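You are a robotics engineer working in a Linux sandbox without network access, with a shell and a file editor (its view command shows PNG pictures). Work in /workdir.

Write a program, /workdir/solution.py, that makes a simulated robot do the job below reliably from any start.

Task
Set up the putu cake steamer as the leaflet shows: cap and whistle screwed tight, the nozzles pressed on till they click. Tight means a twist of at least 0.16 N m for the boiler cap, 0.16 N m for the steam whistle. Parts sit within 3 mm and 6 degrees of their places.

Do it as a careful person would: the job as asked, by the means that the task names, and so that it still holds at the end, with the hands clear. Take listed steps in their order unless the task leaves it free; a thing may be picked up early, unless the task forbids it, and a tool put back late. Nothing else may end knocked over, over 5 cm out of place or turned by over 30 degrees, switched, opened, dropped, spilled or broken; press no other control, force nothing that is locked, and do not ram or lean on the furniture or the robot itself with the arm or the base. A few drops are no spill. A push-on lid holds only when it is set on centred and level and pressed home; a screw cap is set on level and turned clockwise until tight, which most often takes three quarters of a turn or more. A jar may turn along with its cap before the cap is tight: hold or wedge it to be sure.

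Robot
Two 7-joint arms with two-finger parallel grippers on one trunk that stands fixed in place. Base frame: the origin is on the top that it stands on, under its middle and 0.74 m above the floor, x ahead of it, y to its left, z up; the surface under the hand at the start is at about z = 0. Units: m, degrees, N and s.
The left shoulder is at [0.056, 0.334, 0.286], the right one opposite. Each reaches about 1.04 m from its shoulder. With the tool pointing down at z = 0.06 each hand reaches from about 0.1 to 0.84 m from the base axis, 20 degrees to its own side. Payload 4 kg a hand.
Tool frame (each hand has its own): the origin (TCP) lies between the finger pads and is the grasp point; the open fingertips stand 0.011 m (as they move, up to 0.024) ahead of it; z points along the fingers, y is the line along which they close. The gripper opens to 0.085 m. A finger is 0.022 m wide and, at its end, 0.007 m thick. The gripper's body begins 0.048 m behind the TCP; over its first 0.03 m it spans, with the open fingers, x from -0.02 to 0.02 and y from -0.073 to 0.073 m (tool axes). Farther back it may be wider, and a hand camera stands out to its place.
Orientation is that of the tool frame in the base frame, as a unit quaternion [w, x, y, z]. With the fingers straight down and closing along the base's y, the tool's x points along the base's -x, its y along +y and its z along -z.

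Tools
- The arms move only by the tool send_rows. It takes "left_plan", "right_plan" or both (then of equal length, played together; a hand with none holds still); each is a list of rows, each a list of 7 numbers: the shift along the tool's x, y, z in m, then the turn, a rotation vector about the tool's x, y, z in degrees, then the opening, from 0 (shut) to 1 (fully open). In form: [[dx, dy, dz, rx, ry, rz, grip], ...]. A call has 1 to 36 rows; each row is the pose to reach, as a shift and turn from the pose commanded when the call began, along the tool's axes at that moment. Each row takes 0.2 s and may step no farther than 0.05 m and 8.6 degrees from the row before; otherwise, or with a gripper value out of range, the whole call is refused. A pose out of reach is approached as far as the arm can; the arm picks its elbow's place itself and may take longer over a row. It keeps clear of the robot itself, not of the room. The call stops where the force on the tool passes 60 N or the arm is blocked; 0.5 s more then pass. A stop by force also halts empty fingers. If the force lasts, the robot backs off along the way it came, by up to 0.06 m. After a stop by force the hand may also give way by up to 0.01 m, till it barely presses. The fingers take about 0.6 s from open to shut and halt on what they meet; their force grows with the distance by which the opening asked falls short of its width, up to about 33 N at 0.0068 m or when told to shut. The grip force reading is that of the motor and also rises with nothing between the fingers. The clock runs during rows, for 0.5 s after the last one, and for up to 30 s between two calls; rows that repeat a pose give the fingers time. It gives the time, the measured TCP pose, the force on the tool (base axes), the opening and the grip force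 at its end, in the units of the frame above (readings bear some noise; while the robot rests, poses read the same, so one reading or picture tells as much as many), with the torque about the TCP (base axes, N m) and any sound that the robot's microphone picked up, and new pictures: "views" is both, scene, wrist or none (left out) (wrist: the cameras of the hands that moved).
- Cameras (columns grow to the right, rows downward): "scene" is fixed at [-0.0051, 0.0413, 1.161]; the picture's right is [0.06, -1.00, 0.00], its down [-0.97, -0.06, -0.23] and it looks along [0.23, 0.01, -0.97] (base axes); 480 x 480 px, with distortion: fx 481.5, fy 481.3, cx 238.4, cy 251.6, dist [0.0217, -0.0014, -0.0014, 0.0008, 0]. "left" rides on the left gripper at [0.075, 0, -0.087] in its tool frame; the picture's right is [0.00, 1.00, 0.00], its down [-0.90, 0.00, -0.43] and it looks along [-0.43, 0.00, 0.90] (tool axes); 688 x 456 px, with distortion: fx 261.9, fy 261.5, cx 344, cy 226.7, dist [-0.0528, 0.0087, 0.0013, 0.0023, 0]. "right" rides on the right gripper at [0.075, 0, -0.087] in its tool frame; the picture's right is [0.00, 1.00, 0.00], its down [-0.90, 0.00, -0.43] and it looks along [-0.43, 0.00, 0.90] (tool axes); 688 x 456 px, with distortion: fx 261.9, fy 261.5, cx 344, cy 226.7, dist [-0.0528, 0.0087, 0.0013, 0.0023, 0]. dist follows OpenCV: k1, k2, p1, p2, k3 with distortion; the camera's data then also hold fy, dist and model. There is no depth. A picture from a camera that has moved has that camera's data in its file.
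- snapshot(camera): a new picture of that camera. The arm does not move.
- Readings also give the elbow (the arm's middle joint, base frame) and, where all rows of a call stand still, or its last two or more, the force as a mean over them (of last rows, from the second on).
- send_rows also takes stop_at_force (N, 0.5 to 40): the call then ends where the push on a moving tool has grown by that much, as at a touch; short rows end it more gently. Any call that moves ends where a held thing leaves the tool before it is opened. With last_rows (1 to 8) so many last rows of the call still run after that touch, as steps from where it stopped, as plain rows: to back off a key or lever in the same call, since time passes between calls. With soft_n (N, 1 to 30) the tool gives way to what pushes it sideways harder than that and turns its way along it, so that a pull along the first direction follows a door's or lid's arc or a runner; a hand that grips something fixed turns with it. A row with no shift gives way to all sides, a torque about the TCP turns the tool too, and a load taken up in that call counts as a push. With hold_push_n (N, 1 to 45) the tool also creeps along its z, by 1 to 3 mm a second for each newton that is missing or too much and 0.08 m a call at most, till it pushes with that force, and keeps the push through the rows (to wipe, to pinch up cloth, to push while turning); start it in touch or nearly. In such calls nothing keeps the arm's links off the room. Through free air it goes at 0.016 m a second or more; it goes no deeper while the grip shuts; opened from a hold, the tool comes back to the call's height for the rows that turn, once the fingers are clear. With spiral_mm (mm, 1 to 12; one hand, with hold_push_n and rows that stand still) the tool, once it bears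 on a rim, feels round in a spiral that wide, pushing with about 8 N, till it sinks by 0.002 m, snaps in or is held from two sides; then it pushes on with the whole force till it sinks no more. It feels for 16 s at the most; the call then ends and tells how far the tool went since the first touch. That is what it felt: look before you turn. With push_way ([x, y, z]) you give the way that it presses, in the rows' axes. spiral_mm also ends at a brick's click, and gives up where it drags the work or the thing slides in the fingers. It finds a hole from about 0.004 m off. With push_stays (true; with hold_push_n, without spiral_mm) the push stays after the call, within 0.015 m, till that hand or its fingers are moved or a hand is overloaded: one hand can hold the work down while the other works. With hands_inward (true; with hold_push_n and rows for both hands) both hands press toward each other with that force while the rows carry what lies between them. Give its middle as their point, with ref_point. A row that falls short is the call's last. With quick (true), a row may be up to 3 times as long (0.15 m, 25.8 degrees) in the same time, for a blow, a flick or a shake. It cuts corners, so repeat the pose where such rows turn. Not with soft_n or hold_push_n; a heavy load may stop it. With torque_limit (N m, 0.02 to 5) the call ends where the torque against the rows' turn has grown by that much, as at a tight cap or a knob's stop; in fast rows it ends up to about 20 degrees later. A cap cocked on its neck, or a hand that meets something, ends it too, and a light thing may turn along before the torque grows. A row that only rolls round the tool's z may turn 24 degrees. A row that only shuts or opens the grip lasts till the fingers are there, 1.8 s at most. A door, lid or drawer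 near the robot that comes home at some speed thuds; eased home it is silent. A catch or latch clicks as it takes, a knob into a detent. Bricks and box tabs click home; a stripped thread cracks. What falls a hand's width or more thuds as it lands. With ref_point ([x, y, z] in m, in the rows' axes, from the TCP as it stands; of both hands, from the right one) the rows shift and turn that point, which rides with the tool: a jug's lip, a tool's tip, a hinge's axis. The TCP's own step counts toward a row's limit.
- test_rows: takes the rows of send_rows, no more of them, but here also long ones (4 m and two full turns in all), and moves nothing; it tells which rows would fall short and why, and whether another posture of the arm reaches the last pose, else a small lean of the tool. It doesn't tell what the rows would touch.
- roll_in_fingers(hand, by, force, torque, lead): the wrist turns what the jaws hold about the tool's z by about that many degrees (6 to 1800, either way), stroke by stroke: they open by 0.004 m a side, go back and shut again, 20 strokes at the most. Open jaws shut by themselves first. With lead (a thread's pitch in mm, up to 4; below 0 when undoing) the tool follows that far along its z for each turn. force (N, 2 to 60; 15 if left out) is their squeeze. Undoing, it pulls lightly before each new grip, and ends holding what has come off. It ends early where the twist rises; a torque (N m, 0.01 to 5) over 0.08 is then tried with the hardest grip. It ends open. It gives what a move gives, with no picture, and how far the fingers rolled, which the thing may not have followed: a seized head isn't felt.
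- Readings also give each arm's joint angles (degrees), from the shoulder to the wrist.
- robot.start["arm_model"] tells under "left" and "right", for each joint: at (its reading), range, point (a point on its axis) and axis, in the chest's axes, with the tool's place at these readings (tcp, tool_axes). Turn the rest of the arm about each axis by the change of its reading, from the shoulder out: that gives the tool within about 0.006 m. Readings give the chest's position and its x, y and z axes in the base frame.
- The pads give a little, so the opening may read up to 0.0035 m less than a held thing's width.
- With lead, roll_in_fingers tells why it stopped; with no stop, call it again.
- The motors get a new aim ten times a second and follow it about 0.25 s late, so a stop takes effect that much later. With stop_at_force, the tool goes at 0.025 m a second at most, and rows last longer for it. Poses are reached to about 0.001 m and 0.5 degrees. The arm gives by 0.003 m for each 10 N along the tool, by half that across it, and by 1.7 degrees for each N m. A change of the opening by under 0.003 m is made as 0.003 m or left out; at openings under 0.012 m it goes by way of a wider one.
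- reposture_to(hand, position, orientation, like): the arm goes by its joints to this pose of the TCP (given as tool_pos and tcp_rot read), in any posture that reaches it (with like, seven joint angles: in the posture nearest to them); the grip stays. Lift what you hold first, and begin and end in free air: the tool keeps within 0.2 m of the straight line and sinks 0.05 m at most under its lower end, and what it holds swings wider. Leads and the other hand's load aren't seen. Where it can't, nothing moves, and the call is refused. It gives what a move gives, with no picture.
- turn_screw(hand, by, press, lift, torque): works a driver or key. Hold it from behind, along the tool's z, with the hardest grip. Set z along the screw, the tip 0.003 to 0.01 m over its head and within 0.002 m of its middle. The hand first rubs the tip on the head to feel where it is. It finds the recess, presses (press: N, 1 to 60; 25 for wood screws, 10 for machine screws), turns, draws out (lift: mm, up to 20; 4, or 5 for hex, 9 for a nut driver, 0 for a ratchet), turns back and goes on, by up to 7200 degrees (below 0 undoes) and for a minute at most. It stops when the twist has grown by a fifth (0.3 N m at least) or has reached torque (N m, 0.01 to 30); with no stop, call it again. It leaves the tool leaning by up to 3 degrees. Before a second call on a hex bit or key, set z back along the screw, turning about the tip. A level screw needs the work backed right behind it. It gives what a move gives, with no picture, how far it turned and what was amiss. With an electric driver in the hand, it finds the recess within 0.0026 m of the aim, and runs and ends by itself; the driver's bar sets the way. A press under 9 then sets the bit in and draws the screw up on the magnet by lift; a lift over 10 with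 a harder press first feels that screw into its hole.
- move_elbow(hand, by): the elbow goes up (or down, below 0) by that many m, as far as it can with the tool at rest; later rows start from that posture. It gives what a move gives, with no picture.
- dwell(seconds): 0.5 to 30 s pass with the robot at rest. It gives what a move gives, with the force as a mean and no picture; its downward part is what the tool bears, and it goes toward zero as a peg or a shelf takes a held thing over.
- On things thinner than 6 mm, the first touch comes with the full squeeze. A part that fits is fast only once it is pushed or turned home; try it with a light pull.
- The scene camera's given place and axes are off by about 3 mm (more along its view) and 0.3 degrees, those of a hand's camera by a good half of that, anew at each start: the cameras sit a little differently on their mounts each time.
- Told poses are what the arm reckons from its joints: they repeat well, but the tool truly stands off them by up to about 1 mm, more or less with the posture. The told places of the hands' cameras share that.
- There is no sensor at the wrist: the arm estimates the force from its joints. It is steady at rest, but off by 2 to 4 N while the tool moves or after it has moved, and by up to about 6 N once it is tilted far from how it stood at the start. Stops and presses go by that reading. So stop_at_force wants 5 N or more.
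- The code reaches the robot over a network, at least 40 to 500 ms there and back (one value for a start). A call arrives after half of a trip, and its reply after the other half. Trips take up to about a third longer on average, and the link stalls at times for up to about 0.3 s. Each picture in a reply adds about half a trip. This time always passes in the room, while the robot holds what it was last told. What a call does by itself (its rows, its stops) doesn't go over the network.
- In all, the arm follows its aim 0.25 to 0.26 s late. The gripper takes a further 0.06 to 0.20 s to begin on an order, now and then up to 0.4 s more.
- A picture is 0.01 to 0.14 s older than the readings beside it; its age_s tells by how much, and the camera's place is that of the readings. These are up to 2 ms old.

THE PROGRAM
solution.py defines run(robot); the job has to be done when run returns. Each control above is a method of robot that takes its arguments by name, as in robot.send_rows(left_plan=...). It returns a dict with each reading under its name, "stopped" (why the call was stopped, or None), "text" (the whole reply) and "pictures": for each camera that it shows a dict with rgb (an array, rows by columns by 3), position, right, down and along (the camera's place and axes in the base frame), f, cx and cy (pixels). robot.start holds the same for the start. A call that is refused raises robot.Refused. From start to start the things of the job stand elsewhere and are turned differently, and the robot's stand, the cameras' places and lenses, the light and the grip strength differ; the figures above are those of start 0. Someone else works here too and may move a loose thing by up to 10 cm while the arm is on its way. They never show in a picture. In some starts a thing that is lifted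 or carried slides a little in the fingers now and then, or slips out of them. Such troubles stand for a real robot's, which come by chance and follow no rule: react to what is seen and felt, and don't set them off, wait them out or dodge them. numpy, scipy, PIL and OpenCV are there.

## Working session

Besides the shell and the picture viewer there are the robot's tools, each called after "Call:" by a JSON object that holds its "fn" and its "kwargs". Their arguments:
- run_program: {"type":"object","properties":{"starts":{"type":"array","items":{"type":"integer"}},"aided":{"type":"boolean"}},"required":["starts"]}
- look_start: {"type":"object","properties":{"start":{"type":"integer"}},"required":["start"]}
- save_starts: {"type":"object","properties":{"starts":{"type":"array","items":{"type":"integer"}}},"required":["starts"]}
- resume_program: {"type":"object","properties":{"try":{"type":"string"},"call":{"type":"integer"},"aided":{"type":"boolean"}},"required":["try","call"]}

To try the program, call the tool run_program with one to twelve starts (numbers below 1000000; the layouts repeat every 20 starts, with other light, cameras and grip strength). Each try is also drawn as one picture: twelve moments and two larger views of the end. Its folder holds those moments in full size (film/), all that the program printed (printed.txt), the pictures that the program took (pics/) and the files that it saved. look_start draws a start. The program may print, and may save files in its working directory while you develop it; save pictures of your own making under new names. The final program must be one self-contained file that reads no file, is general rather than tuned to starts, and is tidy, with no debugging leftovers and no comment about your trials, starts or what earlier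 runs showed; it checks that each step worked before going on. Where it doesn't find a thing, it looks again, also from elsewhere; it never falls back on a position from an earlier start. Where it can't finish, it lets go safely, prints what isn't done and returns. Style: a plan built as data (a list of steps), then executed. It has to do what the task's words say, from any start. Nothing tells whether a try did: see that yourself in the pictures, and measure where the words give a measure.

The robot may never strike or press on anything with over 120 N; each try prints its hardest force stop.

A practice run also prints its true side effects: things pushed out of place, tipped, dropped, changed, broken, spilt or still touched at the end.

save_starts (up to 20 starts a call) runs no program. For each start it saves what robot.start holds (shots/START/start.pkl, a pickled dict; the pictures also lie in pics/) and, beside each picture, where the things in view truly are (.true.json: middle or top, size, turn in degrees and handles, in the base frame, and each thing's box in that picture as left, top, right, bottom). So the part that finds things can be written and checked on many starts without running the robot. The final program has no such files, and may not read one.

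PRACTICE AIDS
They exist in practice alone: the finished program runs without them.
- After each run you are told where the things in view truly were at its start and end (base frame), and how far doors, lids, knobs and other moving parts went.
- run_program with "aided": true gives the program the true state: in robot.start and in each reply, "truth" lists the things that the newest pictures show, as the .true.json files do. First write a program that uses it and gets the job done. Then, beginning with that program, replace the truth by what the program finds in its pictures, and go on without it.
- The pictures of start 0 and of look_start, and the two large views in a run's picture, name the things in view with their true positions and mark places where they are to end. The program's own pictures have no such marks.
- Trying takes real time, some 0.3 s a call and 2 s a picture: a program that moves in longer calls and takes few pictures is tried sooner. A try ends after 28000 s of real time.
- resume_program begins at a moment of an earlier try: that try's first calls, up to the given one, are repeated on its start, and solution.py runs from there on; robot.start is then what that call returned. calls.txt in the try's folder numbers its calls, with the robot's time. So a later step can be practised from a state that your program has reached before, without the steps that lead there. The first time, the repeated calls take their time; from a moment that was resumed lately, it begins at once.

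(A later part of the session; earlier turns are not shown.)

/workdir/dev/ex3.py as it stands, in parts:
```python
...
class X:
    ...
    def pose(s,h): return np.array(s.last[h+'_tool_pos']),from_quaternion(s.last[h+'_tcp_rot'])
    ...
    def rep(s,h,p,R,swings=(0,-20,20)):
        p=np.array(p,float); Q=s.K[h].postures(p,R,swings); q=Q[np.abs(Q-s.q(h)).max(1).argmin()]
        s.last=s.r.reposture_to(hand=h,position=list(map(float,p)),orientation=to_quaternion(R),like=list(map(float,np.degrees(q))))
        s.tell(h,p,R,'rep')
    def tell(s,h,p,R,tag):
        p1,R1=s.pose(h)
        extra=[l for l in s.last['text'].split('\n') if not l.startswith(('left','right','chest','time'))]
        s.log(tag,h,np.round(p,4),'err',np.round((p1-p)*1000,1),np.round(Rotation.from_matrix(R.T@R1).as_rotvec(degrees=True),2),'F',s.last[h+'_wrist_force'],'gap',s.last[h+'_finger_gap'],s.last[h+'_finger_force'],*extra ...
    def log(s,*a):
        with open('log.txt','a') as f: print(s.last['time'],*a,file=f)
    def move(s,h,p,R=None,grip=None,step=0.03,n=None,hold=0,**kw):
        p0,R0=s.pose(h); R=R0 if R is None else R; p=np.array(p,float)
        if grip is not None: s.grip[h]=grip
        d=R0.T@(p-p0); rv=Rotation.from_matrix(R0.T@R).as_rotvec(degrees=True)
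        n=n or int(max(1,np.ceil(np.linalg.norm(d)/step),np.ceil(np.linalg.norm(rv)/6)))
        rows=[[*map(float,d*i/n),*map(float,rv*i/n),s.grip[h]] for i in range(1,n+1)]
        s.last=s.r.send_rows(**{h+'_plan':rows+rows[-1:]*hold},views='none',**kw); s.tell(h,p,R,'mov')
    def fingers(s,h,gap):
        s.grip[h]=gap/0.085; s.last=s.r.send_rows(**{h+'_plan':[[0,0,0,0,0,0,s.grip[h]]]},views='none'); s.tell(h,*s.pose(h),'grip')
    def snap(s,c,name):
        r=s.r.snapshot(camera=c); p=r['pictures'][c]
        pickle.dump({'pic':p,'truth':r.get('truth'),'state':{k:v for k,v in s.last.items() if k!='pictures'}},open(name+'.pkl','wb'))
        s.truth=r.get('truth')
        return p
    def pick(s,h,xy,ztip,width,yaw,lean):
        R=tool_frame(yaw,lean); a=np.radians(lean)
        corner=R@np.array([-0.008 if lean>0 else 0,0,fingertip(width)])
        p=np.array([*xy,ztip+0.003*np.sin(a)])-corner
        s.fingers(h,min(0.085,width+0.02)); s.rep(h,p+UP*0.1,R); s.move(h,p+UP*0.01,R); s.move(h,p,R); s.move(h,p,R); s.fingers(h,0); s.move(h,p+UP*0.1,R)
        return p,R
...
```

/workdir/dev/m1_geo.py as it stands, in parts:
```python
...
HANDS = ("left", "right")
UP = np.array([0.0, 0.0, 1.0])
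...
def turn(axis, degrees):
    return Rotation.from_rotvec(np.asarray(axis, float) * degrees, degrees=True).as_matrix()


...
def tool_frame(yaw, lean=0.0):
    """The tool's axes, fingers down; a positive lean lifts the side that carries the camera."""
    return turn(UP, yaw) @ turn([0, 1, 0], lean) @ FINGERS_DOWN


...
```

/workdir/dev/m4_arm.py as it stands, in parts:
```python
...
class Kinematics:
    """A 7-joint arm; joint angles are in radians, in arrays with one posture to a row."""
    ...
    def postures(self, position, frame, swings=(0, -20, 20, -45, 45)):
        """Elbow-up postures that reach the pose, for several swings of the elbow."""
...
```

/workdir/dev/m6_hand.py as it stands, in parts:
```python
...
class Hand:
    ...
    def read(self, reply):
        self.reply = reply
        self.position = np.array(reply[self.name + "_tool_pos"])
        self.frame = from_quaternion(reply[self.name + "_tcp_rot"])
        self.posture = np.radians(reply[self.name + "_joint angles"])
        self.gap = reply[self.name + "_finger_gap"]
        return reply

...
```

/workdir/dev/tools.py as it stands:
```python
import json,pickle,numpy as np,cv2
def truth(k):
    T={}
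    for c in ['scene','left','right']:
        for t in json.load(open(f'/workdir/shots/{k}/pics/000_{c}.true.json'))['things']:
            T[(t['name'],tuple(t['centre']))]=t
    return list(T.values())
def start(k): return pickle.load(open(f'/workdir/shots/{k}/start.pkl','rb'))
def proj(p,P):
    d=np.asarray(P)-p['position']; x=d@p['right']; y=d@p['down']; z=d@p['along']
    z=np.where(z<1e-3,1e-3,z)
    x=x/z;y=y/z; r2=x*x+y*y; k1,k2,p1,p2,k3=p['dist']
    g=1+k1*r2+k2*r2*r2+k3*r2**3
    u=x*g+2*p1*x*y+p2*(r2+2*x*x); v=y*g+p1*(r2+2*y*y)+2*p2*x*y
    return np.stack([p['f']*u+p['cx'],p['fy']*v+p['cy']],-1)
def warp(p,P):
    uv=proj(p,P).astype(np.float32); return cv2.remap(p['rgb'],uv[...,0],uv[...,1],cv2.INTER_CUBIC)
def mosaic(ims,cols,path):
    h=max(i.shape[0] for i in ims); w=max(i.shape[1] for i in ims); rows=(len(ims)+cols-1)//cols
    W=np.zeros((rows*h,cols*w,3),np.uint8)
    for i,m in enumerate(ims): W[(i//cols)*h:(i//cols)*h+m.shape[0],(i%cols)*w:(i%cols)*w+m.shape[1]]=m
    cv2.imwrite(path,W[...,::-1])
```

```bash
cd /workdir/dev && tail -2 ../runs/009_start0/calls.txt && cat > ex5.py <<'E'
def run(robot):
    x=X(robot); h='left'; x.grip[h]=0.75
    x.K={n:Kinematics(robot.start['arm_model'][n],np.array(robot.start['chest position'])) for n in HANDS}
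    B=turn(UP,95.4); c=np.array([0.27,0.039,0])
    at=lambda a,b,z: c+B@np.array([a,b,z])/1000
    def tr(tag):
        x.snap(h,tag); x.log(tag,[(t['name'],t['centre'],t['yaw'],t['tilt'],t['foot_top_z']) for t in x.truth if t['centre'][2]>0.1 and 'nozz' in t['name']])
    def show(tag):
        r=x.last; x.log(tag,r[h+'_tool_pos'],'F',r[h+'_wrist_force'],'gap',r[h+'_finger_gap'],r['stopped'],{k:v for k,v in r.items() if not k.startswith(('left','right','chest','truth','text','pict','stopped','time','arm_'))})
    x.move(h,x.pose(h)[0]+UP*0.08)
    for k,(xy,sx,off,sp) in enumerate([((0.31,0.239),93,0,0),((0.314,0.404),31,0.002,4),((0.24,0.306),-31,0.002,0),((0.24,0.44),-93,0.0035,5)]):
        R=tool_frame(-15,25)
        x.rep(h,[*xy,0.22],R)
        p,R=x.pick(h,xy,0.014,0.047,-15,25)
        x.move(h,p+UP*0.2,R)
        d=p-np.array([*xy,0.004])
        R=tool_frame(-84,25); q=at(sx,-42,115)+turn(UP,-69)@d+np.array([off,0,0])
        x.rep(h,q+UP*0.08,R); x.move(h,q+UP*0.02,R,hold=1);x.move(h,q+UP*0.015,R,hold=2); tr(f'noz{k}0')
        way=[float(v) for v in -UP@R]
        if not sp:
            x.move(h,q-UP*0.01,R,stop_at_force=6,step=0.004); tr(f'noz{k}1')
            x.last=robot.send_rows(left_plan=[[0,0,0,0,0,0,0]]*8,hold_push_n=30,push_way=way,views='none')
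        else:
            x.last=robot.send_rows(left_plan=[[0,0,0,0,0,0,0]]*3,hold_push_n=30,push_way=way,spiral_mm=sp,views='none')
        show('push'); x.tell(h,q,R,'push')
        tr(f'noz{k}2')
        x.fingers(h,0.07); x.move(h,q+UP*0.08,R); tr(f'noz{k}3')
E
cat m1_geo.py m2_view.py m4_arm.py ex3.py ex5.py > ../solution.py
```

```text
30 243.9 s roll_in_fingers
31 244.3 s snapshot
```

Call:
{"fn": "resume_program", "kwargs": {"try": "runs/009_start0", "call": 30, "aided": true}}

```text
start 0: the program crashed; ended at 246 s after 1 calls; force stops 0; side effects: none; picture: runs/010_start0/film.png
truly, at the start (base frame, m): steamer boiler middle [0.27, 0.039, 0.068], turned 96.0 degrees; sieve disc middle [0.106, -0.226, 0.006], turned 60.0 degrees; green bamboo tube middle [0.373, -0.16, 0.042], turned -9.0 degrees; sieve disc middle [0.221, -0.279, 0.01], turned -135.0 degrees; yellow bamboo tube middle [0.303, -0.18, 0.042], turned 23.0 degrees; sieve disc middle [0.284, -0.268, 0.01], turned -177.0 degrees; green bamboo tube middle [0.362, -0.298, 0.042], turned 113.0 degrees; sieve disc middle [0.24, -0.369, 0.01], turned -180.0 degrees; yellow bamboo tube middle [0.298, -0.361, 0.042], turned -174.0 degrees; boiler cap middle [0.412, 0.382, 0.012], turned 109.0 degrees; steam whistle middle [0.379, 0.307, 0.016], turned -112.0 degrees; steam nozzle middle [0.24, 0.44, 0.022], turned 180.0 degrees; steam nozzle middle [0.314, 0.404, 0.022], turned 81.0 degrees; steam nozzle middle [0.24, 0.306, 0.022], turned -180.0 degrees; steam nozzle middle [0.31, 0.239, 0.022], turned -180.0 degrees; steamer leaflet middle [0.596, 0.339, 0.133], turned -88.0 degrees
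truly, at the end (base frame, m): steamer boiler middle [0.27, 0.039, 0.068], turned 95.0 degrees; sieve disc middle [0.106, -0.226, 0.006], turned 60.0 degrees; green bamboo tube middle [0.373, -0.16, 0.042], turned -9.0 degrees; sieve disc middle [0.221, -0.279, 0.01], turned -135.0 degrees; yellow bamboo tube middle [0.303, -0.18, 0.042], turned 23.0 degrees; sieve disc middle [0.284, -0.268, 0.01], turned -177.0 degrees; green bamboo tube middle [0.362, -0.298, 0.042], turned 113.0 degrees; sieve disc middle [0.24, -0.369, 0.01], turned -180.0 degrees; yellow bamboo tube middle [0.298, -0.361, 0.042], turned -174.0 degrees; boiler cap middle [0.232, -0.04, 0.131], turned 84.0 degrees; steam whistle middle [0.377, 0.308, 0.015], turned -171.0 degrees; steam nozzle middle [0.24, 0.44, 0.022], turned -180.0 degrees; steam nozzle middle [0.314, 0.404, 0.022], turned 81.0 degrees; steam nozzle middle [0.24, 0.306, 0.022], turned -180.0 degrees; steam nozzle middle [0.31, 0.239, 0.022], turned -180.0 degrees; black tray middle [0.315, -0.27, 0.007], turned -90.0 degrees
Traceback (most recent call last):
  File "solution.py", line 454, in run
    x.rep(h,[*xy,0.22],R)
    ~~~~~^^^^^^^^^^^^^^^^
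  File "solution.py", line 411, in rep
    p=np.array(p,float); Q=s.K[h].postures(p,R,swings); q=Q[np.abs(Q-s.q(h)).max(1).argmin()]
                                                            ~~~~~~~~~~~~~~~~~~~~~~~~~~~~~~^^
ValueError: attempt to get argmin of an empty sequence
```

```bash
cd /workdir/runs/010_start0 && grep -E "noz|push|stopped" log.txt | cut -c1-620; tail -1 calls.txt
```

```text
31 245.4 s send_rows
```

```bash
cd /workdir/dev && python - <<'E'
exec(open('m1_geo.py').read()+open('m2_view.py').read()+open('m4_arm.py').read())
from tools import *
s=start(0); K=Kinematics(s['arm_model']['left'],np.array(s['chest position']))
for xy in [(0.31,0.239),(0.314,0.404),(0.24,0.306),(0.24,0.44)]:
    print(xy,[(yaw,[len(K.postures(np.array([*xy,z]),tool_frame(yaw,25),(0,-20,20))) for z in (0.03,0.13,0.22)]) for yaw in (-60,-45,-30,-15,15,30,45,60)])
E
```

```text
(0.31, 0.239) [(-60, [2, 2, 3]), (-45, [1, 2, 2]), (-30, [2, 1, 1]), (-15, [2, 1, 0]), (15, [2, 2, 3]), (30, [2, 3, 3]), (45, [2, 3, 3]), (60, [2, 3, 3])]
(0.314, 0.404) [(-60, [2, 3, 3]), (-45, [2, 3, 3]), (-30, [2, 3, 3]), (-15, [1, 2, 2]), (15, [2, 1, 0]), (30, [2, 1, 1]), (45, [1, 2, 2]), (60, [2, 2, 3])]
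(0.24, 0.306) [(-60, [2, 2, 3]), (-45, [2, 2, 3]), (-30, [2, 1, 1]), (-15, [2, 1, 0]), (15, [2, 1, 1]), (30, [2, 2, 3]), (45, [2, 2, 3]), (60, [2, 3, 3])]
(0.24, 0.44) [(-60, [0, 3, 3]), (-45, [1, 3, 3]), (-30, [1, 3, 3]), (-15, [1, 2, 3]), (15, [2, 1, 1]), (30, [2, 0, 0]), (45, [2, 1, 1]), (60, [2, 2, 2])]
```

```bash
cd /workdir/dev && python - <<'E'
s=open('ex5.py').read()
s=s.replace("R=tool_frame(-15,25)\n","yaw=[-45,-45,-45,-20][k]; R=tool_frame(yaw,25)\n").replace("0.047,-15,25)","0.047,yaw,25)").replace("turn(UP,-69)@d","turn(UP,-5-yaw)@d").replace("tool_frame(-84,25)","tool_frame(-5,25)")
# fingers across the row: closing axis (tool y) along boiler y
s=s.replace("tool_frame(-5,25)","tool_frame(95.4,25)").replace("turn(UP,-5-yaw)","turn(UP,95.4-yaw)")
open('ex5.py','w').write(s)
E
cat m1_geo.py m2_view.py m4_arm.py ex3.py ex5.py > ../solution.py
```

```text
(no output)
```

Call:
{"fn": "resume_program", "kwargs": {"try": "runs/009_start0", "call": 30, "aided": true}}

```text
start 0: the program ran to its end; ended at 479 s after 77 calls; force stops 0; side effects: none; picture: runs/011_start0/film.png
truly, at the start (base frame, m): steamer boiler middle [0.27, 0.039, 0.068], turned 96.0 degrees; sieve disc middle [0.106, -0.226, 0.006], turned 60.0 degrees; green bamboo tube middle [0.373, -0.16, 0.042], turned -9.0 degrees; sieve disc middle [0.221, -0.279, 0.01], turned -135.0 degrees; yellow bamboo tube middle [0.303, -0.18, 0.042], turned 23.0 degrees; sieve disc middle [0.284, -0.268, 0.01], turned -177.0 degrees; green bamboo tube middle [0.362, -0.298, 0.042], turned 113.0 degrees; sieve disc middle [0.24, -0.369, 0.01], turned -180.0 degrees; yellow bamboo tube middle [0.298, -0.361, 0.042], turned -174.0 degrees; boiler cap middle [0.412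, 0.382, 0.012], turned 109.0 degrees; steam whistle middle [0.379, 0.307, 0.016], turned -112.0 degrees; steam nozzle middle [0.24, 0.44, 0.022], turned 180.0 degrees; steam nozzle middle [0.314, 0.404, 0.022], turned 81.0 degrees; steam nozzle middle [0.24, 0.306, 0.022], turned -180.0 degrees; steam nozzle middle [0.31, 0.239, 0.022], turned -180.0 degrees; steamer leaflet middle [0.596, 0.339, 0.133], turned -88.0 degrees
truly, at the end (base frame, m): steamer boiler middle [0.27, 0.018, 0.068], turned 94.0 degrees; sieve disc middle [0.106, -0.226, 0.006], turned 60.0 degrees; green bamboo tube middle [0.373, -0.16, 0.042], turned -9.0 degrees; sieve disc middle [0.221, -0.279, 0.01], turned -135.0 degrees; yellow bamboo tube middle [0.303, -0.18, 0.042], turned 23.0 degrees; sieve disc middle [0.284, -0.268, 0.01], turned -177.0 degrees; green bamboo tube middle [0.362, -0.298, 0.042], turned 113.0 degrees; sieve disc middle [0.24, -0.369, 0.01], turned -180.0 degrees; yellow bamboo tube middle [0.298, -0.361, 0.042], turned -174.0 degrees; boiler cap middle [0.23, -0.06, 0.131], turned 82.0 degrees; steam whistle middle [0.379, 0.311, 0.016], turned -170.0 degrees; steam nozzle middle [0.32, -0.047, 0.133], turned -65.0 degrees; steam nozzle middle [0.309, 0.073, 0.133], turned -140.0 degrees; steam nozzle middle [0.317, 0.011, 0.133], turned -39.0 degrees; steam nozzle middle [0.305, 0.134, 0.133], turned -43.0 degrees; black tray middle [0.315, -0.27, 0.007], turned -90.0 degrees
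```

```bash
cd /workdir/runs/011_start0 && grep -E "noz|push|stopped" log.txt | cut -c1-620; tail -1 calls.txt
```

```text
288.8 noz00 [('steam nozzle', [0.303, 0.133, 0.156], -42.0, 5, [0.136, 0.176])]
291.9 mov left [0.3029 0.1373 0.139 ] err [-0.3  0.4  3.4] [ 0.08 -0.14  0.27] F [1.0, 1.3, 1.0] gap 0.0468 32.9 stopped in row 7 (left hand): the force on the tool changed by as much as was asked; the commanded pose now lies on the row's line, as far along as the tool got
291.9 noz01 [('steam nozzle', [0.303, 0.133, 0.134], -42.0, 5, [0.114, 0.154])]
295.1 push [0.3039, 0.1381, 0.1395] F [-2.0, 2.9, 29.2] gap 0.0468 None {}
295.1 push left [0.3029 0.1373 0.149 ] err [ 1.   0.8 -9.5] [0.45 0.46 0.35] F [-2.0, 2.9, 29.2] gap 0.0468 32.6
295.1 noz02 [('steam nozzle', [0.304, 0.134, 0.133], -43.0, 0, [0.115, 0.151])]
299.6 noz03 [('steam nozzle', [0.305, 0.134, 0.133], -43.0, 0, [0.115, 0.151])]
340.6 noz10 [('steam nozzle', [0.311, 0.072, 0.148], -139.0, 1, [0.13, 0.166]), ('steam nozzle', [0.305, 0.134, 0.133], -43.0, 0, [0.115, 0.151])]
359.5 push [0.3091, 0.0767, 0.149] F [-1.4, 1.5, 10.3] gap 0.0464 None {'the left tool went since the first touch': [-0.002, 0.0013, -0.0004]}
359.5 push left [0.3107 0.0756 0.149 ] err [-1.6  1.1  0. ] [-0.3   0.02  1.18] F [-1.4, 1.5, 10.3] gap 0.0464 32.4 the left tool went since the first touch: [-0.002, 0.0013, -0.0004]
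359.5 noz12 [('steam nozzle', [0.309, 0.073, 0.133], -140.0, 0, [0.115, 0.151]), ('steam nozzle', [0.305, 0.134, 0.133], -43.0, 0, [0.115, 0.151])]
363.6 noz13 [('steam nozzle', [0.309, 0.073, 0.133], -140.0, 0, [0.115, 0.151]), ('steam nozzle', [0.305, 0.134, 0.133], -43.0, 0, [0.115, 0.151])]
405.6 noz20 [('steam nozzle', [0.309, 0.073, 0.133], -140.0, 0, [0.115, 0.151]), ('steam nozzle', [0.316, 0.011, 0.148], -39.0, 1, [0.129, 0.166]), ('steam nozzle', [0.305, 0.134, 0.133], -43.0, 0, [0.115, 0.151])]
408.3 mov left [0.3166 0.0139 0.139 ] err [ 0.1 -0.7 10.3] [0.25 0.04 0.22] F [1.5, 1.5, 1.4] gap 0.0468 32.9 stopped in row 6 (left hand): the force on the tool changed by as much as was asked; the commanded pose now lies on the row's line, as far along as the tool got
408.3 noz21 [('steam nozzle', [0.309, 0.073, 0.133], -140.0, 0, [0.115, 0.151]), ('steam nozzle', [0.317, 0.011, 0.133], -39.0, 0, [0.115, 0.151]), ('steam nozzle', [0.305, 0.134, 0.133], -43.0, 0, [0.115, 0.151])]
411.4 push [0.3168, 0.0129, 0.1466] F [-6.3, 3.4, 27.3] gap 0.0468 None {}
411.4 push left [0.3166 0.0139 0.149 ] err [ 0.2 -1.  -2.4] [0.38 0.47 0.66] F [-6.3, 3.4, 27.3] gap 0.0468 32.4
411.4 noz22 [('steam nozzle', [0.309, 0.073, 0.133], -140.0, 0, [0.115, 0.151]), ('steam nozzle', [0.317, 0.011, 0.133], -39.0, 0, [0.115, 0.151]), ('steam nozzle', [0.305, 0.134, 0.133], -43.0, 0, [0.115, 0.151])]
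415.6 noz23 [('steam nozzle', [0.309, 0.073, 0.133], -140.0, 0, [0.115, 0.151]), ('steam nozzle', [0.317, 0.011, 0.133], -39.0, 0, [0.115, 0.151]), ('steam nozzle', [0.305, 0.134, 0.133], -43.0, 0, [0.115, 0.151])]
455.1 noz30 [('steam nozzle', [0.324, -0.049, 0.149], -64.0, 1, [0.131, 0.167]), ('steam nozzle', [0.309, 0.073, 0.133], -140.0, 0, [0.115, 0.151]), ('steam nozzle', [0.317, 0.011, 0.133], -39.0, 0, [0.115, 0.151]), ('steam nozzle', [0.305, 0.134, 0.133], -43.0, 0, [0.115, 0.151])]
474.0 push [0.3194, -0.0452, 0.148] F [0.5, -2.4, 5.5] gap 0.0468 None {'the left tool went since the first touch': [-0.0049, 0.0024, -0.0003]}
474.0 push left [ 0.3239 -0.0479  0.149 ] err [-4.5  2.7 -1. ] [0.07 0.35 0.18] F [0.5, -2.4, 5.5] gap 0.0468 32.8 the left tool went since the first touch: [-0.0049, 0.0024, -0.0003]
474.0 noz32 [('steam nozzle', [0.32, -0.047, 0.133], -65.0, 0, [0.115, 0.151]), ('steam nozzle', [0.309, 0.073, 0.133], -140.0, 0, [0.115, 0.151]), ('steam nozzle', [0.317, 0.011, 0.133], -39.0, 0, [0.115, 0.151]), ('steam nozzle', [0.305, 0.134, 0.133], -43.0, 0, [0.115, 0.151])]
478.3 noz33 [('steam nozzle', [0.32, -0.047, 0.133], -65.0, 0, [0.115, 0.151]), ('steam nozzle', [0.309, 0.073, 0.133], -140.0, 0, [0.115, 0.151]), ('steam nozzle', [0.317, 0.011, 0.133], -39.0, 0, [0.115, 0.151]), ('steam nozzle', [0.305, 0.134, 0.133], -43.0, 0, [0.115, 0.151])]
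107 478.7 s snapshot
```

```bash
cd /workdir/runs/011_start0 && python - <<'E'
import pickle,glob
for f in sorted(glob.glob('noz*.pkl'))[:3]:
    d=pickle.load(open(f,'rb')); print(f,[(t['centre'],t['yaw']) for t in d['truth'] if t['name']=='steamer boiler'])
E
head -12 log.txt | cut -c1-260; sed -n 30,44p calls.txt; ls film | head -20
```

```text
noz00.pkl [([0.27, 0.018, 0.068], 94.0)]
noz01.pkl [([0.27, 0.018, 0.068], 94.0)]
noz02.pkl [([0.27, 0.018, 0.068], 94.0)]
245.4 mov left [ 0.2311 -0.04    0.2277] err [-0.6 -0.1  0.4] [ 0.23 -0.12  0.11] F [-0.3, 0.6, -2.5] gap 0.0641 0.1
259.1 rep left [0.31  0.239 0.22 ] err [ 0.  -0.2  0.5] [-0.31  0.    0.13] F [2.0, -3.2, -0.8] gap 0.0641 0.0
260.8 grip left [0.31   0.2388 0.2204] err [0. 0. 0.] [0. 0. 0.] F [1.9, -3.3, -0.7] gap 0.0668 0.2
262.6 rep left [0.3113 0.2377 0.138 ] err [-0.2  0.1 -0.1] [ 0.01 -0.15  0.15] F [-0.3, 0.3, 1.2] gap 0.0668 0.1
264.0 mov left [0.3113 0.2377 0.048 ] err [0.1 5.5 3.8] [ 2.09 -1.34  1.15] F [0.5, 12.4, 16.0] gap 0.0677 2.7
265.2 mov left [0.3113 0.2377 0.038 ] err [1.1 5.6 6.8] [ 2.32 -2.99  1.59] F [1.0, 29.2, 33.1] gap 0.0691 7.6
266.4 mov left [0.3113 0.2377 0.038 ] err [-0.1 -5.  -8.7] [-1.37  1.7  -1.09] F [2.5, 11.4, 6.6] gap 0.0671 0.8
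268.8 grip left [0.3102 0.2321 0.0297] err [0. 0. 0.] [0. 0. 0.] F [2.5, 7.3, 12.1] gap 0.0472 33.0
270.5 mov left [0.3113 0.2377 0.138 ] err [-0.8 -7.  -2.8] [-1.46  0.96 -0.93] F [2.5, 0.0, -2.4] gap 0.0472 32.5
272.1 mov left [0.3113 0.2377 0.238 ] err [ 0.   0.6 -0.3] [0.03 0.23 0.2 ] F [-0.2, -0.8, -2.4] gap 0.0472 33.2
285.6 rep left [0.3029 0.1373 0.229 ] err [-0.1  0.3  0. ] [ 0.09 -0.21 -0.14] F [1.0, 0.0, -2.1] gap 0.0472 32.4
287.3 mov left [0.3029 0.1373 0.169 ] err [ 0.2 -0.7  0.1] [-0.11  0.27 -0.11] F [-0.4, 0.1, -0.4] gap 0.0472 33.0
30 243.9 s roll_in_fingers
31 245.4 s send_rows
32 259.1 s reposture_to
33 260.8 s send_rows
34 262.6 s reposture_to
35 264.0 s send_rows
36 265.2 s send_rows
37 266.4 s send_rows
38 268.8 s send_rows
39 270.5 s send_rows
40 272.1 s send_rows
41 285.6 s reposture_to
42 287.3 s send_rows
43 288.8 s send_rows
44 289.2 s snapshot
00_218s.png
01_244s.png
02_259s.png
03_286s.png
04_313s.png
05_338s.png
06_379s.png
07_402s.png
08_428s.png
09_452s.png
10_477s.png
11_479s.png
```

View /workdir/runs/011_start0/film.png

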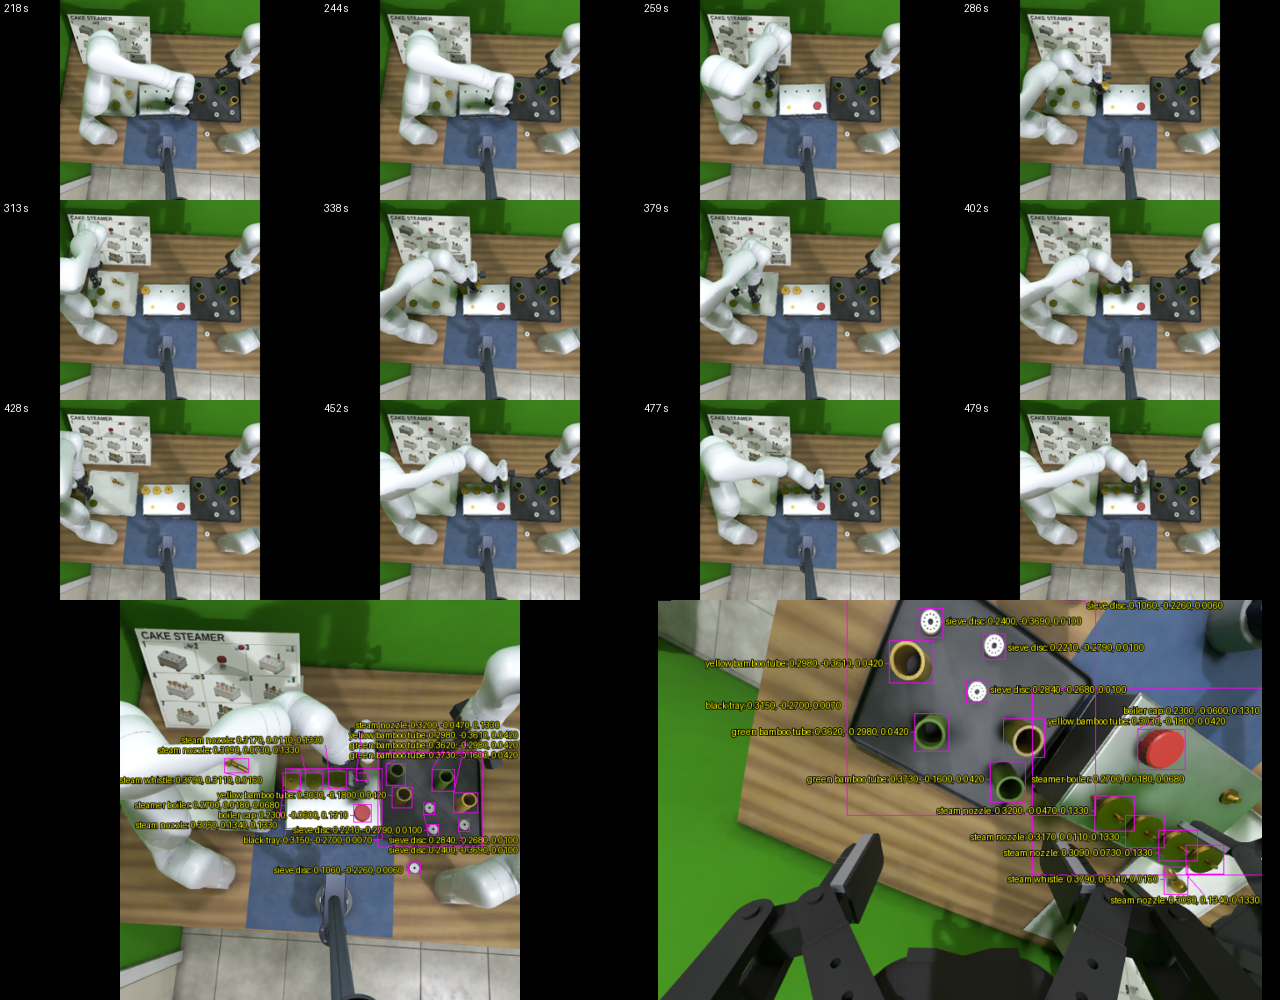

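```bash
cd /workdir/dev && python - <<'E'
s=open('ex5.py').read()
s=s.replace("turn(UP,95.4); c=np.array([0.27,0.039,0])","turn(UP,94); c=np.array([0.27,0.018,0])").replace("95.4","94")
s=s.replace("    x.move(h,x.pose(h)[0]+UP*0.08)\n","    x.grip[h]=0\n")
s=s.replace("""        x.rep(h,[*xy,0.22],R)
        p,R=x.pick(h,xy,0.014,0.047,yaw,25)
        x.move(h,p+UP*0.2,R)
""","""        if k:
            x.rep(h,[*xy,0.22],R)
            p,R=x.pick(h,xy,0.014,0.047,yaw,25)
            x.move(h,p+UP*0.2,R)
        else: p=np.array([0.3113,0.2377,0.038])+np.array([0,0,-0.007])
""")
s=s.replace("tr(f'noz{k}0')\n","""tr(f'noz{k}0')
        n=min([t for t in x.truth if 'nozz' in t['name']],key=lambda t:np.linalg.norm(np.array(t['centre'])-x.pose(h)[0]))
        corr=at(sx,-42,0)+np.array([off,0,0])-np.array(n['centre']); corr[2]=0; q=q+corr; x.move(h,x.pose(h)[0]+corr,R,hold=2); tr('corr')
""")
open('ex5.py','w').write(s)
E
cat m1_geo.py m2_view.py m4_arm.py ex3.py ex5.py > ../solution.py
```

```text
(no output)
```

Call:
{"fn": "resume_program", "kwargs": {"try": "runs/011_start0", "call": 40, "aided": true}}

```text
start 0: the program ran to its end; ended at 459 s after 75 calls; force stops 0; side effects: none; picture: runs/012_start0/film.png
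truly, at the start (base frame, m): steamer boiler middle [0.27, 0.039, 0.068], turned 96.0 degrees; sieve disc middle [0.106, -0.226, 0.006], turned 60.0 degrees; green bamboo tube middle [0.373, -0.16, 0.042], turned -9.0 degrees; sieve disc middle [0.221, -0.279, 0.01], turned -135.0 degrees; yellow bamboo tube middle [0.303, -0.18, 0.042], turned 23.0 degrees; sieve disc middle [0.284, -0.268, 0.01], turned -177.0 degrees; green bamboo tube middle [0.362, -0.298, 0.042], turned 113.0 degrees; sieve disc middle [0.24, -0.369, 0.01], turned -180.0 degrees; yellow bamboo tube middle [0.298, -0.361, 0.042], turned -174.0 degrees; boiler cap middle [0.412, 0.382, 0.012], turned 109.0 degrees; steam whistle middle [0.379, 0.307, 0.016], turned -112.0 degrees; steam nozzle middle [0.24, 0.44, 0.022], turned 180.0 degrees; steam nozzle middle [0.314, 0.404, 0.022], turned 81.0 degrees; steam nozzle middle [0.24, 0.306, 0.022], turned -180.0 degrees; steam nozzle middle [0.31, 0.239, 0.022], turned -180.0 degrees; steamer leaflet middle [0.596, 0.339, 0.133], turned -88.0 degrees
truly, at the end (base frame, m): steamer boiler middle [0.27, 0.018, 0.068], turned 94.0 degrees; sieve disc middle [0.106, -0.226, 0.006], turned 60.0 degrees; green bamboo tube middle [0.373, -0.16, 0.042], turned -9.0 degrees; sieve disc middle [0.221, -0.279, 0.01], turned -135.0 degrees; yellow bamboo tube middle [0.303, -0.18, 0.042], turned 23.0 degrees; sieve disc middle [0.284, -0.268, 0.01], turned -177.0 degrees; green bamboo tube middle [0.362, -0.298, 0.042], turned 113.0 degrees; sieve disc middle [0.24, -0.369, 0.01], turned -180.0 degrees; yellow bamboo tube middle [0.298, -0.361, 0.042], turned -174.0 degrees; boiler cap middle [0.23, -0.06, 0.131], turned 82.0 degrees; steam whistle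 middle [0.379, 0.311, 0.016], turned -170.0 degrees; steam nozzle middle [0.318, -0.072, 0.133], turned -65.0 degrees; steam nozzle middle [0.31, 0.051, 0.133], turned -141.0 degrees; steam nozzle middle [0.318, -0.01, 0.139], turned -43.0 degrees; steam nozzle middle [0.306, 0.113, 0.133], turned -43.0 degrees; black tray middle [0.315, -0.27, 0.007], turned -90.0 degrees
```

```bash
cd /workdir/runs/012_start0 && grep -E "noz..? |corr|push|stopped" log.txt | sed 's/steam nozzle//g' | cut -c1-420; tail -1 calls.txt
```

```text
288.6 noz00 [('', [0.305, 0.111, 0.149], -43.0, 5, [0.129, 0.169])]
290.8 corr [('', [0.306, 0.113, 0.149], -43.0, 5, [0.129, 0.169])]
293.1 mov left [0.3057 0.1182 0.132 ] err [-1.2 -0.7 18.8] [-0.44  0.33  0.16] F [0.9, -1.2, -1.0] gap 0.0468 32.4 stopped in row 4 (left hand): the force on the tool changed by as much as was asked; the commanded pose now lies on the row's line, as far along as the tool got
293.1 noz01 [('', [0.305, 0.113, 0.143], -43.0, 4, [0.123, 0.162])]
296.2 push [0.3054, 0.118, 0.1396] F [-3.4, 2.0, 29.2] gap 0.0468 None {'heard': 'snap'}
296.2 push left [0.3057 0.1182 0.142 ] err [-0.3 -0.2 -2.4] [0.47 0.77 0.11] F [-3.4, 2.0, 29.2] gap 0.0468 32.5 heard: snap
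296.2 noz02 [('', [0.306, 0.113, 0.133], -43.0, 0, [0.115, 0.151])]
300.4 noz03 [('', [0.306, 0.113, 0.133], -43.0, 0, [0.115, 0.151])]
341.2 noz10 [('', [0.312, 0.05, 0.148], -140.0, 2, [0.129, 0.167]), ('', [0.306, 0.113, 0.133], -43.0, 0, [0.115, 0.151])]
343.3 corr [('', [0.312, 0.052, 0.148], -141.0, 2, [0.129, 0.167]), ('', [0.306, 0.113, 0.133], -43.0, 0, [0.115, 0.151])]
350.0 push [0.3092, 0.0551, 0.1483] F [1.8, 0.4, 0.6] gap 0.0464 stopped in row 3 (left hand): it sank and bears again, or is held from two sides; the commanded pose is now the measured one {'the left tool went since the first touch': [-0.0035, -0.0003, -0.0117], 'heard': 'snap'}
350.0 push left [0.3113 0.0555 0.149 ] err [-2.1 -0.4 -0.7] [0.34 0.87 0.33] F [1.8, 0.4, 0.6] gap 0.0464 32.4 the left tool went since the first touch: [-0.0035, -0.0003, -0.0117] heard: snap stopped in row 3 (left hand): it sank and bears again, or is held from two sides; the commanded pose is now the measured one
350.0 noz12 [('', [0.31, 0.051, 0.133], -141.0, 0, [0.115, 0.151]), ('', [0.306, 0.113, 0.133], -43.0, 0, [0.115, 0.151])]
353.6 noz13 [('', [0.31, 0.051, 0.133], -141.0, 0, [0.115, 0.151]), ('', [0.306, 0.113, 0.133], -43.0, 0, [0.115, 0.151])]
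394.9 noz20 [('', [0.31, 0.051, 0.133], -141.0, 0, [0.115, 0.151]), ('', [0.316, -0.011, 0.148], -40.0, 1, [0.129, 0.166]), ('', [0.306, 0.113, 0.133], -43.0, 0, [0.115, 0.151])]
396.9 corr [('', [0.31, 0.051, 0.133], -141.0, 0, [0.115, 0.151]), ('', [0.316, -0.01, 0.148], -40.0, 1, [0.129, 0.166]), ('', [0.306, 0.113, 0.133], -43.0, 0, [0.115, 0.151])]
399.1 mov left [ 0.316  -0.0072  0.139 ] err [ 0.   0.  21.4] [ 0.14 -0.15 -0.12] F [3.5, 2.1, 0.4] gap 0.0468 32.5 stopped in row 3 (left hand): the force on the tool changed by as much as was asked; the commanded pose now lies on the row's line, as far along as the tool got
399.1 noz21 [('', [0.31, 0.051, 0.133], -141.0, 0, [0.115, 0.151]), ('', [0.316, -0.01, 0.144], -40.0, 1, [0.126, 0.163]), ('', [0.306, 0.113, 0.133], -43.0, 0, [0.115, 0.151])]
402.2 push [0.3184, -0.0085, 0.1473] F [1.3, 3.9, 18.1] gap 0.0468 None {}
402.2 push left [ 0.316  -0.0072  0.149 ] err [ 2.4 -1.3 -1.7] [0.08 0.18 0.11] F [1.3, 3.9, 18.1] gap 0.0468 30.1
402.2 noz22 [('', [0.31, 0.051, 0.133], -141.0, 0, [0.115, 0.151]), ('', [0.319, -0.011, 0.138], -43.0, 17, [0.111, 0.165]), ('', [0.306, 0.113, 0.133], -43.0, 0, [0.115, 0.151])]
406.3 noz23 [('', [0.31, 0.051, 0.133], -141.0, 0, [0.115, 0.151]), ('', [0.318, -0.01, 0.139], -43.0, 14, [0.113, 0.164]), ('', [0.306, 0.113, 0.133], -43.0, 0, [0.115, 0.151])]
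445.7 noz30 [('', [0.322, -0.072, 0.147], -65.0, 1, [0.129, 0.166]), ('', [0.31, 0.051, 0.133], -141.0, 0, [0.115, 0.151]), ('', [0.318, -0.01, 0.139], -43.0, 14, [0.113, 0.164]), ('', [0.306, 0.113, 0.133], -43.0, 0, [0.115, 0.151])]
447.7 corr [('', [0.322, -0.072, 0.147], -65.0, 0, [0.129, 0.165]), ('', [0.31, 0.051, 0.133], -141.0, 0, [0.115, 0.151]), ('', [0.318, -0.01, 0.139], -43.0, 14, [0.113, 0.164]), ('', [0.306, 0.113, 0.133], -43.0, 0, [0.115, 0.151])]
454.6 push [0.3175, -0.0707, 0.1477] F [-0.7, 2.3, 0.3] gap 0.0468 stopped in row 3 (left hand): it sank and bears again, or is held from two sides; the commanded pose is now the measured one {'the left tool went since the first touch': [-0.0047, -0.0004, -0.0129], 'heard': 'snap'}
454.6 push left [ 0.3216 -0.0699  0.149 ] err [-4.1 -0.8 -1.3] [-0.07  0.85 -0.09] F [-0.7, 2.3, 0.3] gap 0.0468 31.7 the left tool went since the first touch: [-0.0047, -0.0004, -0.0129] heard: snap stopped in row 3 (left hand): it sank and bears again, or is held from two sides; the commanded pose is now the measured one
454.6 noz32 [('', [0.318, -0.072, 0.133], -65.0, 0, [0.115, 0.151]), ('', [0.31, 0.051, 0.133], -141.0, 0, [0.115, 0.151]), ('', [0.318, -0.01, 0.139], -43.0, 14, [0.113, 0.164]), ('', [0.306, 0.113, 0.133], -43.0, 0, [0.115, 0.151])]
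458.2 noz33 [('', [0.318, -0.072, 0.133], -65.0, 0, [0.115, 0.151]), ('', [0.31, 0.051, 0.133], -141.0, 0, [0.115, 0.151]), ('', [0.318, -0.01, 0.139], -43.0, 14, [0.113, 0.164]), ('', [0.306, 0.113, 0.133], -43.0, 0, [0.115, 0.151])]
115 458.5 s snapshot
```

```bash
cd /workdir/dev && cat > ex6.py <<'E'
def run(robot):
    x=X(robot); h='right'; x.grip['left']=0.8
    B=turn(UP,94); c=np.array([0.27,0.018,0])
    at=lambda a,b,z: c+B@np.array([a,b,z])/1000
    def tr(tag,kind):
        x.snap(h,tag); x.log(tag,[(t['centre'],t['tilt'],t['foot_top_z']) for t in x.truth if t['centre'][2]>0.1 and kind in t['name']])
    def show(tag):
        r=x.last; x.log(tag,r[h+'_tool_pos'],'F',r[h+'_wrist_force'],'gap',r[h+'_finger_gap'],r['stopped'],{k:v for k,v in r.items() if not k.startswith(('left','right','chest','truth','text','pict','stopped','time','arm_'))})
    x.move('left',x.pose('left')[0]+UP*0.05); x.rep('left',[0.3,0.3,0.3],tool_frame(60,10))
    jobs=[('disc',(0.284,-0.268),93,0.002,3,0,0),('disc',(0.221,-0.279),31,0.0015,0,50,25),('disc',(0.24,-0.369),-93,0.0,3,60,25),
          ('tube',(0.362,-0.298),93,0.002,3,45,0),('tube',(0.298,-0.361),31,0.0015,0,45,20),('tube',(0.373,-0.16),-93,0.0,3,-20,20)]
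    for k,(kind,xy,sx,off,sp,yaw,lean) in enumerate(jobs):
        if k==0: yaw,lean=-40,12
        R=tool_frame(yaw,lean); w,zt=(0.03,0.0055) if kind=='disc' else (0.042,0.045)
        x.rep(h,[*xy,0.24],R,(0,-20,20,-45,45))
        p,R=x.pick(h,xy,zt,w,yaw,lean)
        x.move(h,p+UP*0.22,R)
        d=p-np.array([*xy,0.004])
        R=tool_frame(94,lean); q=at(sx,-42,137)+turn(UP,94-yaw)@d+np.array([off,0,0])
        x.rep(h,q+UP*0.1,R); x.move(h,q+UP*0.025,R,hold=1);x.move(h,q+UP*0.018,R,hold=2); tr(f'{kind}{k}0',kind)
        n=min([t for t in x.truth if kind in t['name']],key=lambda t:np.linalg.norm(np.array(t['centre'])-x.pose(h)[0]))
        corr=at(sx,-42,0)+np.array([off,0,0])-np.array(n['centre']); corr[2]=0; q=q+corr; x.move(h,x.pose(h)[0]+corr,R,hold=2); tr('corr',kind)
        way=[float(v) for v in -UP@R]
        if not sp:
            x.move(h,q-UP*0.003,R,stop_at_force=5,step=0.003)
        else:
            x.last=robot.send_rows(right_plan=[[0,0,0,0,0,0,0]]*3,hold_push_n=8,push_way=way,spiral_mm=sp,views='none')
        show('push'); x.log('pusherr',np.round((x.pose(h)[0]-q)*1000,1))
        tr(f'{kind}{k}2',kind)
        x.fingers(h,w+0.016); x.move(h,q+UP*0.1,R); tr(f'{kind}{k}3',kind)
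E
cat m1_geo.py m2_view.py m4_arm.py ex3.py ex6.py > ../solution.py
```

```text
(no output)
```

Call:
{"fn": "resume_program", "kwargs": {"try": "runs/012_start0", "call": 114, "aided": true}}

```text
start 0: the program ran to its end; ended at 749 s after 122 calls; force stops 2, the hardest at 80 N; side effects: none; picture: runs/013_start0/film.png
truly, at the start (base frame, m): steamer boiler middle [0.27, 0.039, 0.068], turned 96.0 degrees; sieve disc middle [0.106, -0.226, 0.006], turned 60.0 degrees; green bamboo tube middle [0.373, -0.16, 0.042], turned -9.0 degrees; sieve disc middle [0.221, -0.279, 0.01], turned -135.0 degrees; yellow bamboo tube middle [0.303, -0.18, 0.042], turned 23.0 degrees; sieve disc middle [0.284, -0.268, 0.01], turned -177.0 degrees; green bamboo tube middle [0.362, -0.298, 0.042], turned 113.0 degrees; sieve disc middle [0.24, -0.369, 0.01], turned -180.0 degrees; yellow bamboo tube middle [0.298, -0.361, 0.042], turned -174.0 degrees; boiler cap middle [0.412, 0.382, 0.012], turned 109.0 degrees; steam whistle middle [0.379, 0.307, 0.016], turned -112.0 degrees; steam nozzle middle [0.24, 0.44, 0.022], turned 180.0 degrees; steam nozzle middle [0.314, 0.404, 0.022], turned 81.0 degrees; steam nozzle middle [0.24, 0.306, 0.022], turned -180.0 degrees; steam nozzle middle [0.31, 0.239, 0.022], turned -180.0 degrees; steamer leaflet middle [0.596, 0.339, 0.133], turned -88.0 degrees
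truly, at the end (base frame, m): steamer boiler middle [0.27, 0.018, 0.068], turned 94.0 degrees; sieve disc middle [0.106, -0.226, 0.006], turned 60.0 degrees; green bamboo tube middle [0.317, -0.069, 0.174], turned 106.0 degrees; sieve disc middle [0.31, 0.051, 0.142], turned -91.0 degrees; yellow bamboo tube middle [0.303, -0.18, 0.042], turned 23.0 degrees; sieve disc middle [0.307, 0.114, 0.142], turned -14.0 degrees; green bamboo tube middle [0.308, 0.115, 0.174], turned 166.0 degrees; sieve disc middle [0.318, -0.071, 0.142], turned -103.0 degrees; yellow bamboo tube middle [0.323, -0.33, 0.042], turned 175.0 degrees; boiler cap middle [0.23, -0.06, 0.131], turned 82.0 degrees; steam whistle middle [0.379, 0.311, 0.016], turned -170.0 degrees; steam nozzle middle [0.318, -0.072, 0.133], turned -65.0 degrees; steam nozzle middle [0.31, 0.051, 0.133], turned -141.0 degrees; steam nozzle middle [0.318, -0.01, 0.139], turned -43.0 degrees; steam nozzle middle [0.306, 0.113, 0.133], turned -45.0 degrees; white tray middle [0.317, 0.343, 0.007], turned -90.0 degrees
```

```bash
cd /workdir/runs/013_start0 && grep -E "(disc|tube).[23] |corr|push|stopped" log.txt | sed 's/; the commanded.*pose is now the measured one//' | cut -c1-330; tail -1 calls.txt
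```

```text
513.8 corr [([0.308, 0.114, 0.161], 1, [0.156, 0.167])]
523.0 push [0.3052, 0.1093, 0.1625] F [2.4, 1.2, 1.2] gap 0.0292 stopped in row 3 (right hand): it sank and bears again, or is held from two sides {'the right tool went since the first touch': [-0.0009, -0.002, 0.0001]}
523.0 pusherr [-1.8 -2.2 -1.2]
523.0 disc02 [([0.306, 0.112, 0.142], 2, [0.136, 0.148])]
526.6 disc03 [([0.306, 0.112, 0.142], 2, [0.136, 0.148])]
552.6 corr [([0.311, 0.052, 0.161], 0, [0.155, 0.167]), ([0.306, 0.112, 0.142], 2, [0.136, 0.148])]
555.0 mov right [0.3103 0.0544 0.1614] err [ 0.1  0.1 14.3] [-0.09  0.    0.16] F [-0.4, 2.4, 2.2] gap 0.0301 32.8 stopped in row 5 (right hand): the force on the tool changed by as much as was asked; the commanded pose now lies on the row's line, as far along as the tool got
555.0 push [0.3104, 0.0545, 0.1757] F [-0.4, 2.4, 2.2] gap 0.0301 stopped in row 5 (right hand): the force on the tool changed by as much as was asked; the commanded pose now lies on the row's line, as far along as the tool got {}
555.0 pusherr [ 0.1  0.1 11.3]
555.0 disc12 [([0.311, 0.051, 0.154], 0, [0.149, 0.16]), ([0.306, 0.112, 0.142], 2, [0.136, 0.148])]
558.7 disc13 [([0.31, 0.051, 0.142], 0, [0.136, 0.147]), ([0.306, 0.112, 0.142], 2, [0.136, 0.148])]
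568.4 mov right [ 0.2413 -0.3667  0.0414] err [-2.5  1.7 22.9] [ 2.29 -1.3   2.14] F [0.5, -0.8, 0.9] gap 0.0508 0.1 stops so far: 1, the hardest at 80 N stopped in row 3 (right hand): the force on the tool passed its limit at 80 N (the readings are from after the stop)
569.8 mov right [ 0.2413 -0.3667  0.0314] err [-1.8  1.8 26.5] [ 1.9  -1.06  1.47] F [1.7, 0.5, -0.3] gap 0.05 0.1 stops so far: 2, the hardest at 80 N stopped in row 2 (right hand): the force on the tool passed its limit at 61 N (the readings are from after the stop)
584.6 corr [([0.31, 0.051, 0.142], 0, [0.136, 0.147]), ([0.306, 0.112, 0.142], 2, [0.136, 0.148]), ([0.318, -0.072, 0.16], 1, [0.155, 0.166])]
593.7 push [0.3153, -0.0707, 0.1642] F [2.2, 2.9, 0.4] gap 0.0304 stopped in row 3 (right hand): it sank and bears again, or is held from two sides {'the right tool went since the first touch': [-0.002, -0.0018, 0.0002], 'stops so far': '2, the hardest at 80 N'}
593.7 pusherr [-2.3 -1.7 -0.2]
593.7 disc22 [([0.31, 0.051, 0.142], 0, [0.136, 0.147]), ([0.306, 0.112, 0.142], 2, [0.136, 0.148]), ([0.316, -0.073, 0.142], 2, [0.136, 0.148])]
597.6 disc23 [([0.31, 0.051, 0.142], 0, [0.136, 0.147]), ([0.306, 0.112, 0.142], 2, [0.136, 0.148]), ([0.316, -0.073, 0.142], 2, [0.136, 0.148])]
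621.7 corr [([0.307, 0.113, 0.193], 0, [0.155, 0.231])]
641.0 push [0.3081, 0.1148, 0.1978] F [-6.4, 0.2, 8.1] gap 0.0403 None {'the right tool went since the first touch': [0.0017, 0.0005, -0.0009], 'stops so far': '2, the hardest at 80 N'}
641.0 pusherr [ 2.3  1.4 -2.3]
641.0 tube32 [([0.309, 0.115, 0.174], 1, [0.136, 0.212])]
645.4 tube33 [([0.308, 0.115, 0.174], 1, [0.136, 0.212])]
671.0 corr [([0.308, 0.115, 0.174], 1, [0.136, 0.212])]
673.8 push [0.3146, -0.0118, 0.1994] F [2.1, 0.4, 2.6] gap 0.0 None {'stops so far': '2, the hardest at 80 N'}
673.8 pusherr [ 0.1 -0.6 -3.1]
673.8 tube42 [([0.308, 0.115, 0.174], 1, [0.136, 0.212])]
677.7 tube43 [([0.308, 0.115, 0.174], 1, [0.136, 0.212])]
724.9 corr [([0.318, -0.071, 0.193], 1, [0.155, 0.23]), ([0.308, 0.115, 0.174], 1, [0.136, 0.212])]
744.2 push [0.3173, -0.0675, 0.2014] F [-2.1, -4.1, 9.8] gap 0.0403 None {'the right tool went since the first touch': [-0.0006, 0.0025, -0.0002], 'stops so far': '2, the hardest at 80 N'}
744.2 pusherr [-0.5  3.1 -1.1]
744.2 tube52 [([0.318, -0.069, 0.174], 2, [0.135, 0.212]), ([0.308, 0.115, 0.174], 1, [0.136, 0.211])]
748.7 tube53 [([0.317, -0.069, 0.174], 1, [0.136, 0.212]), ([0.308, 0.115, 0.174], 1, [0.136, 0.211])]
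236 749.1 s snapshot
```

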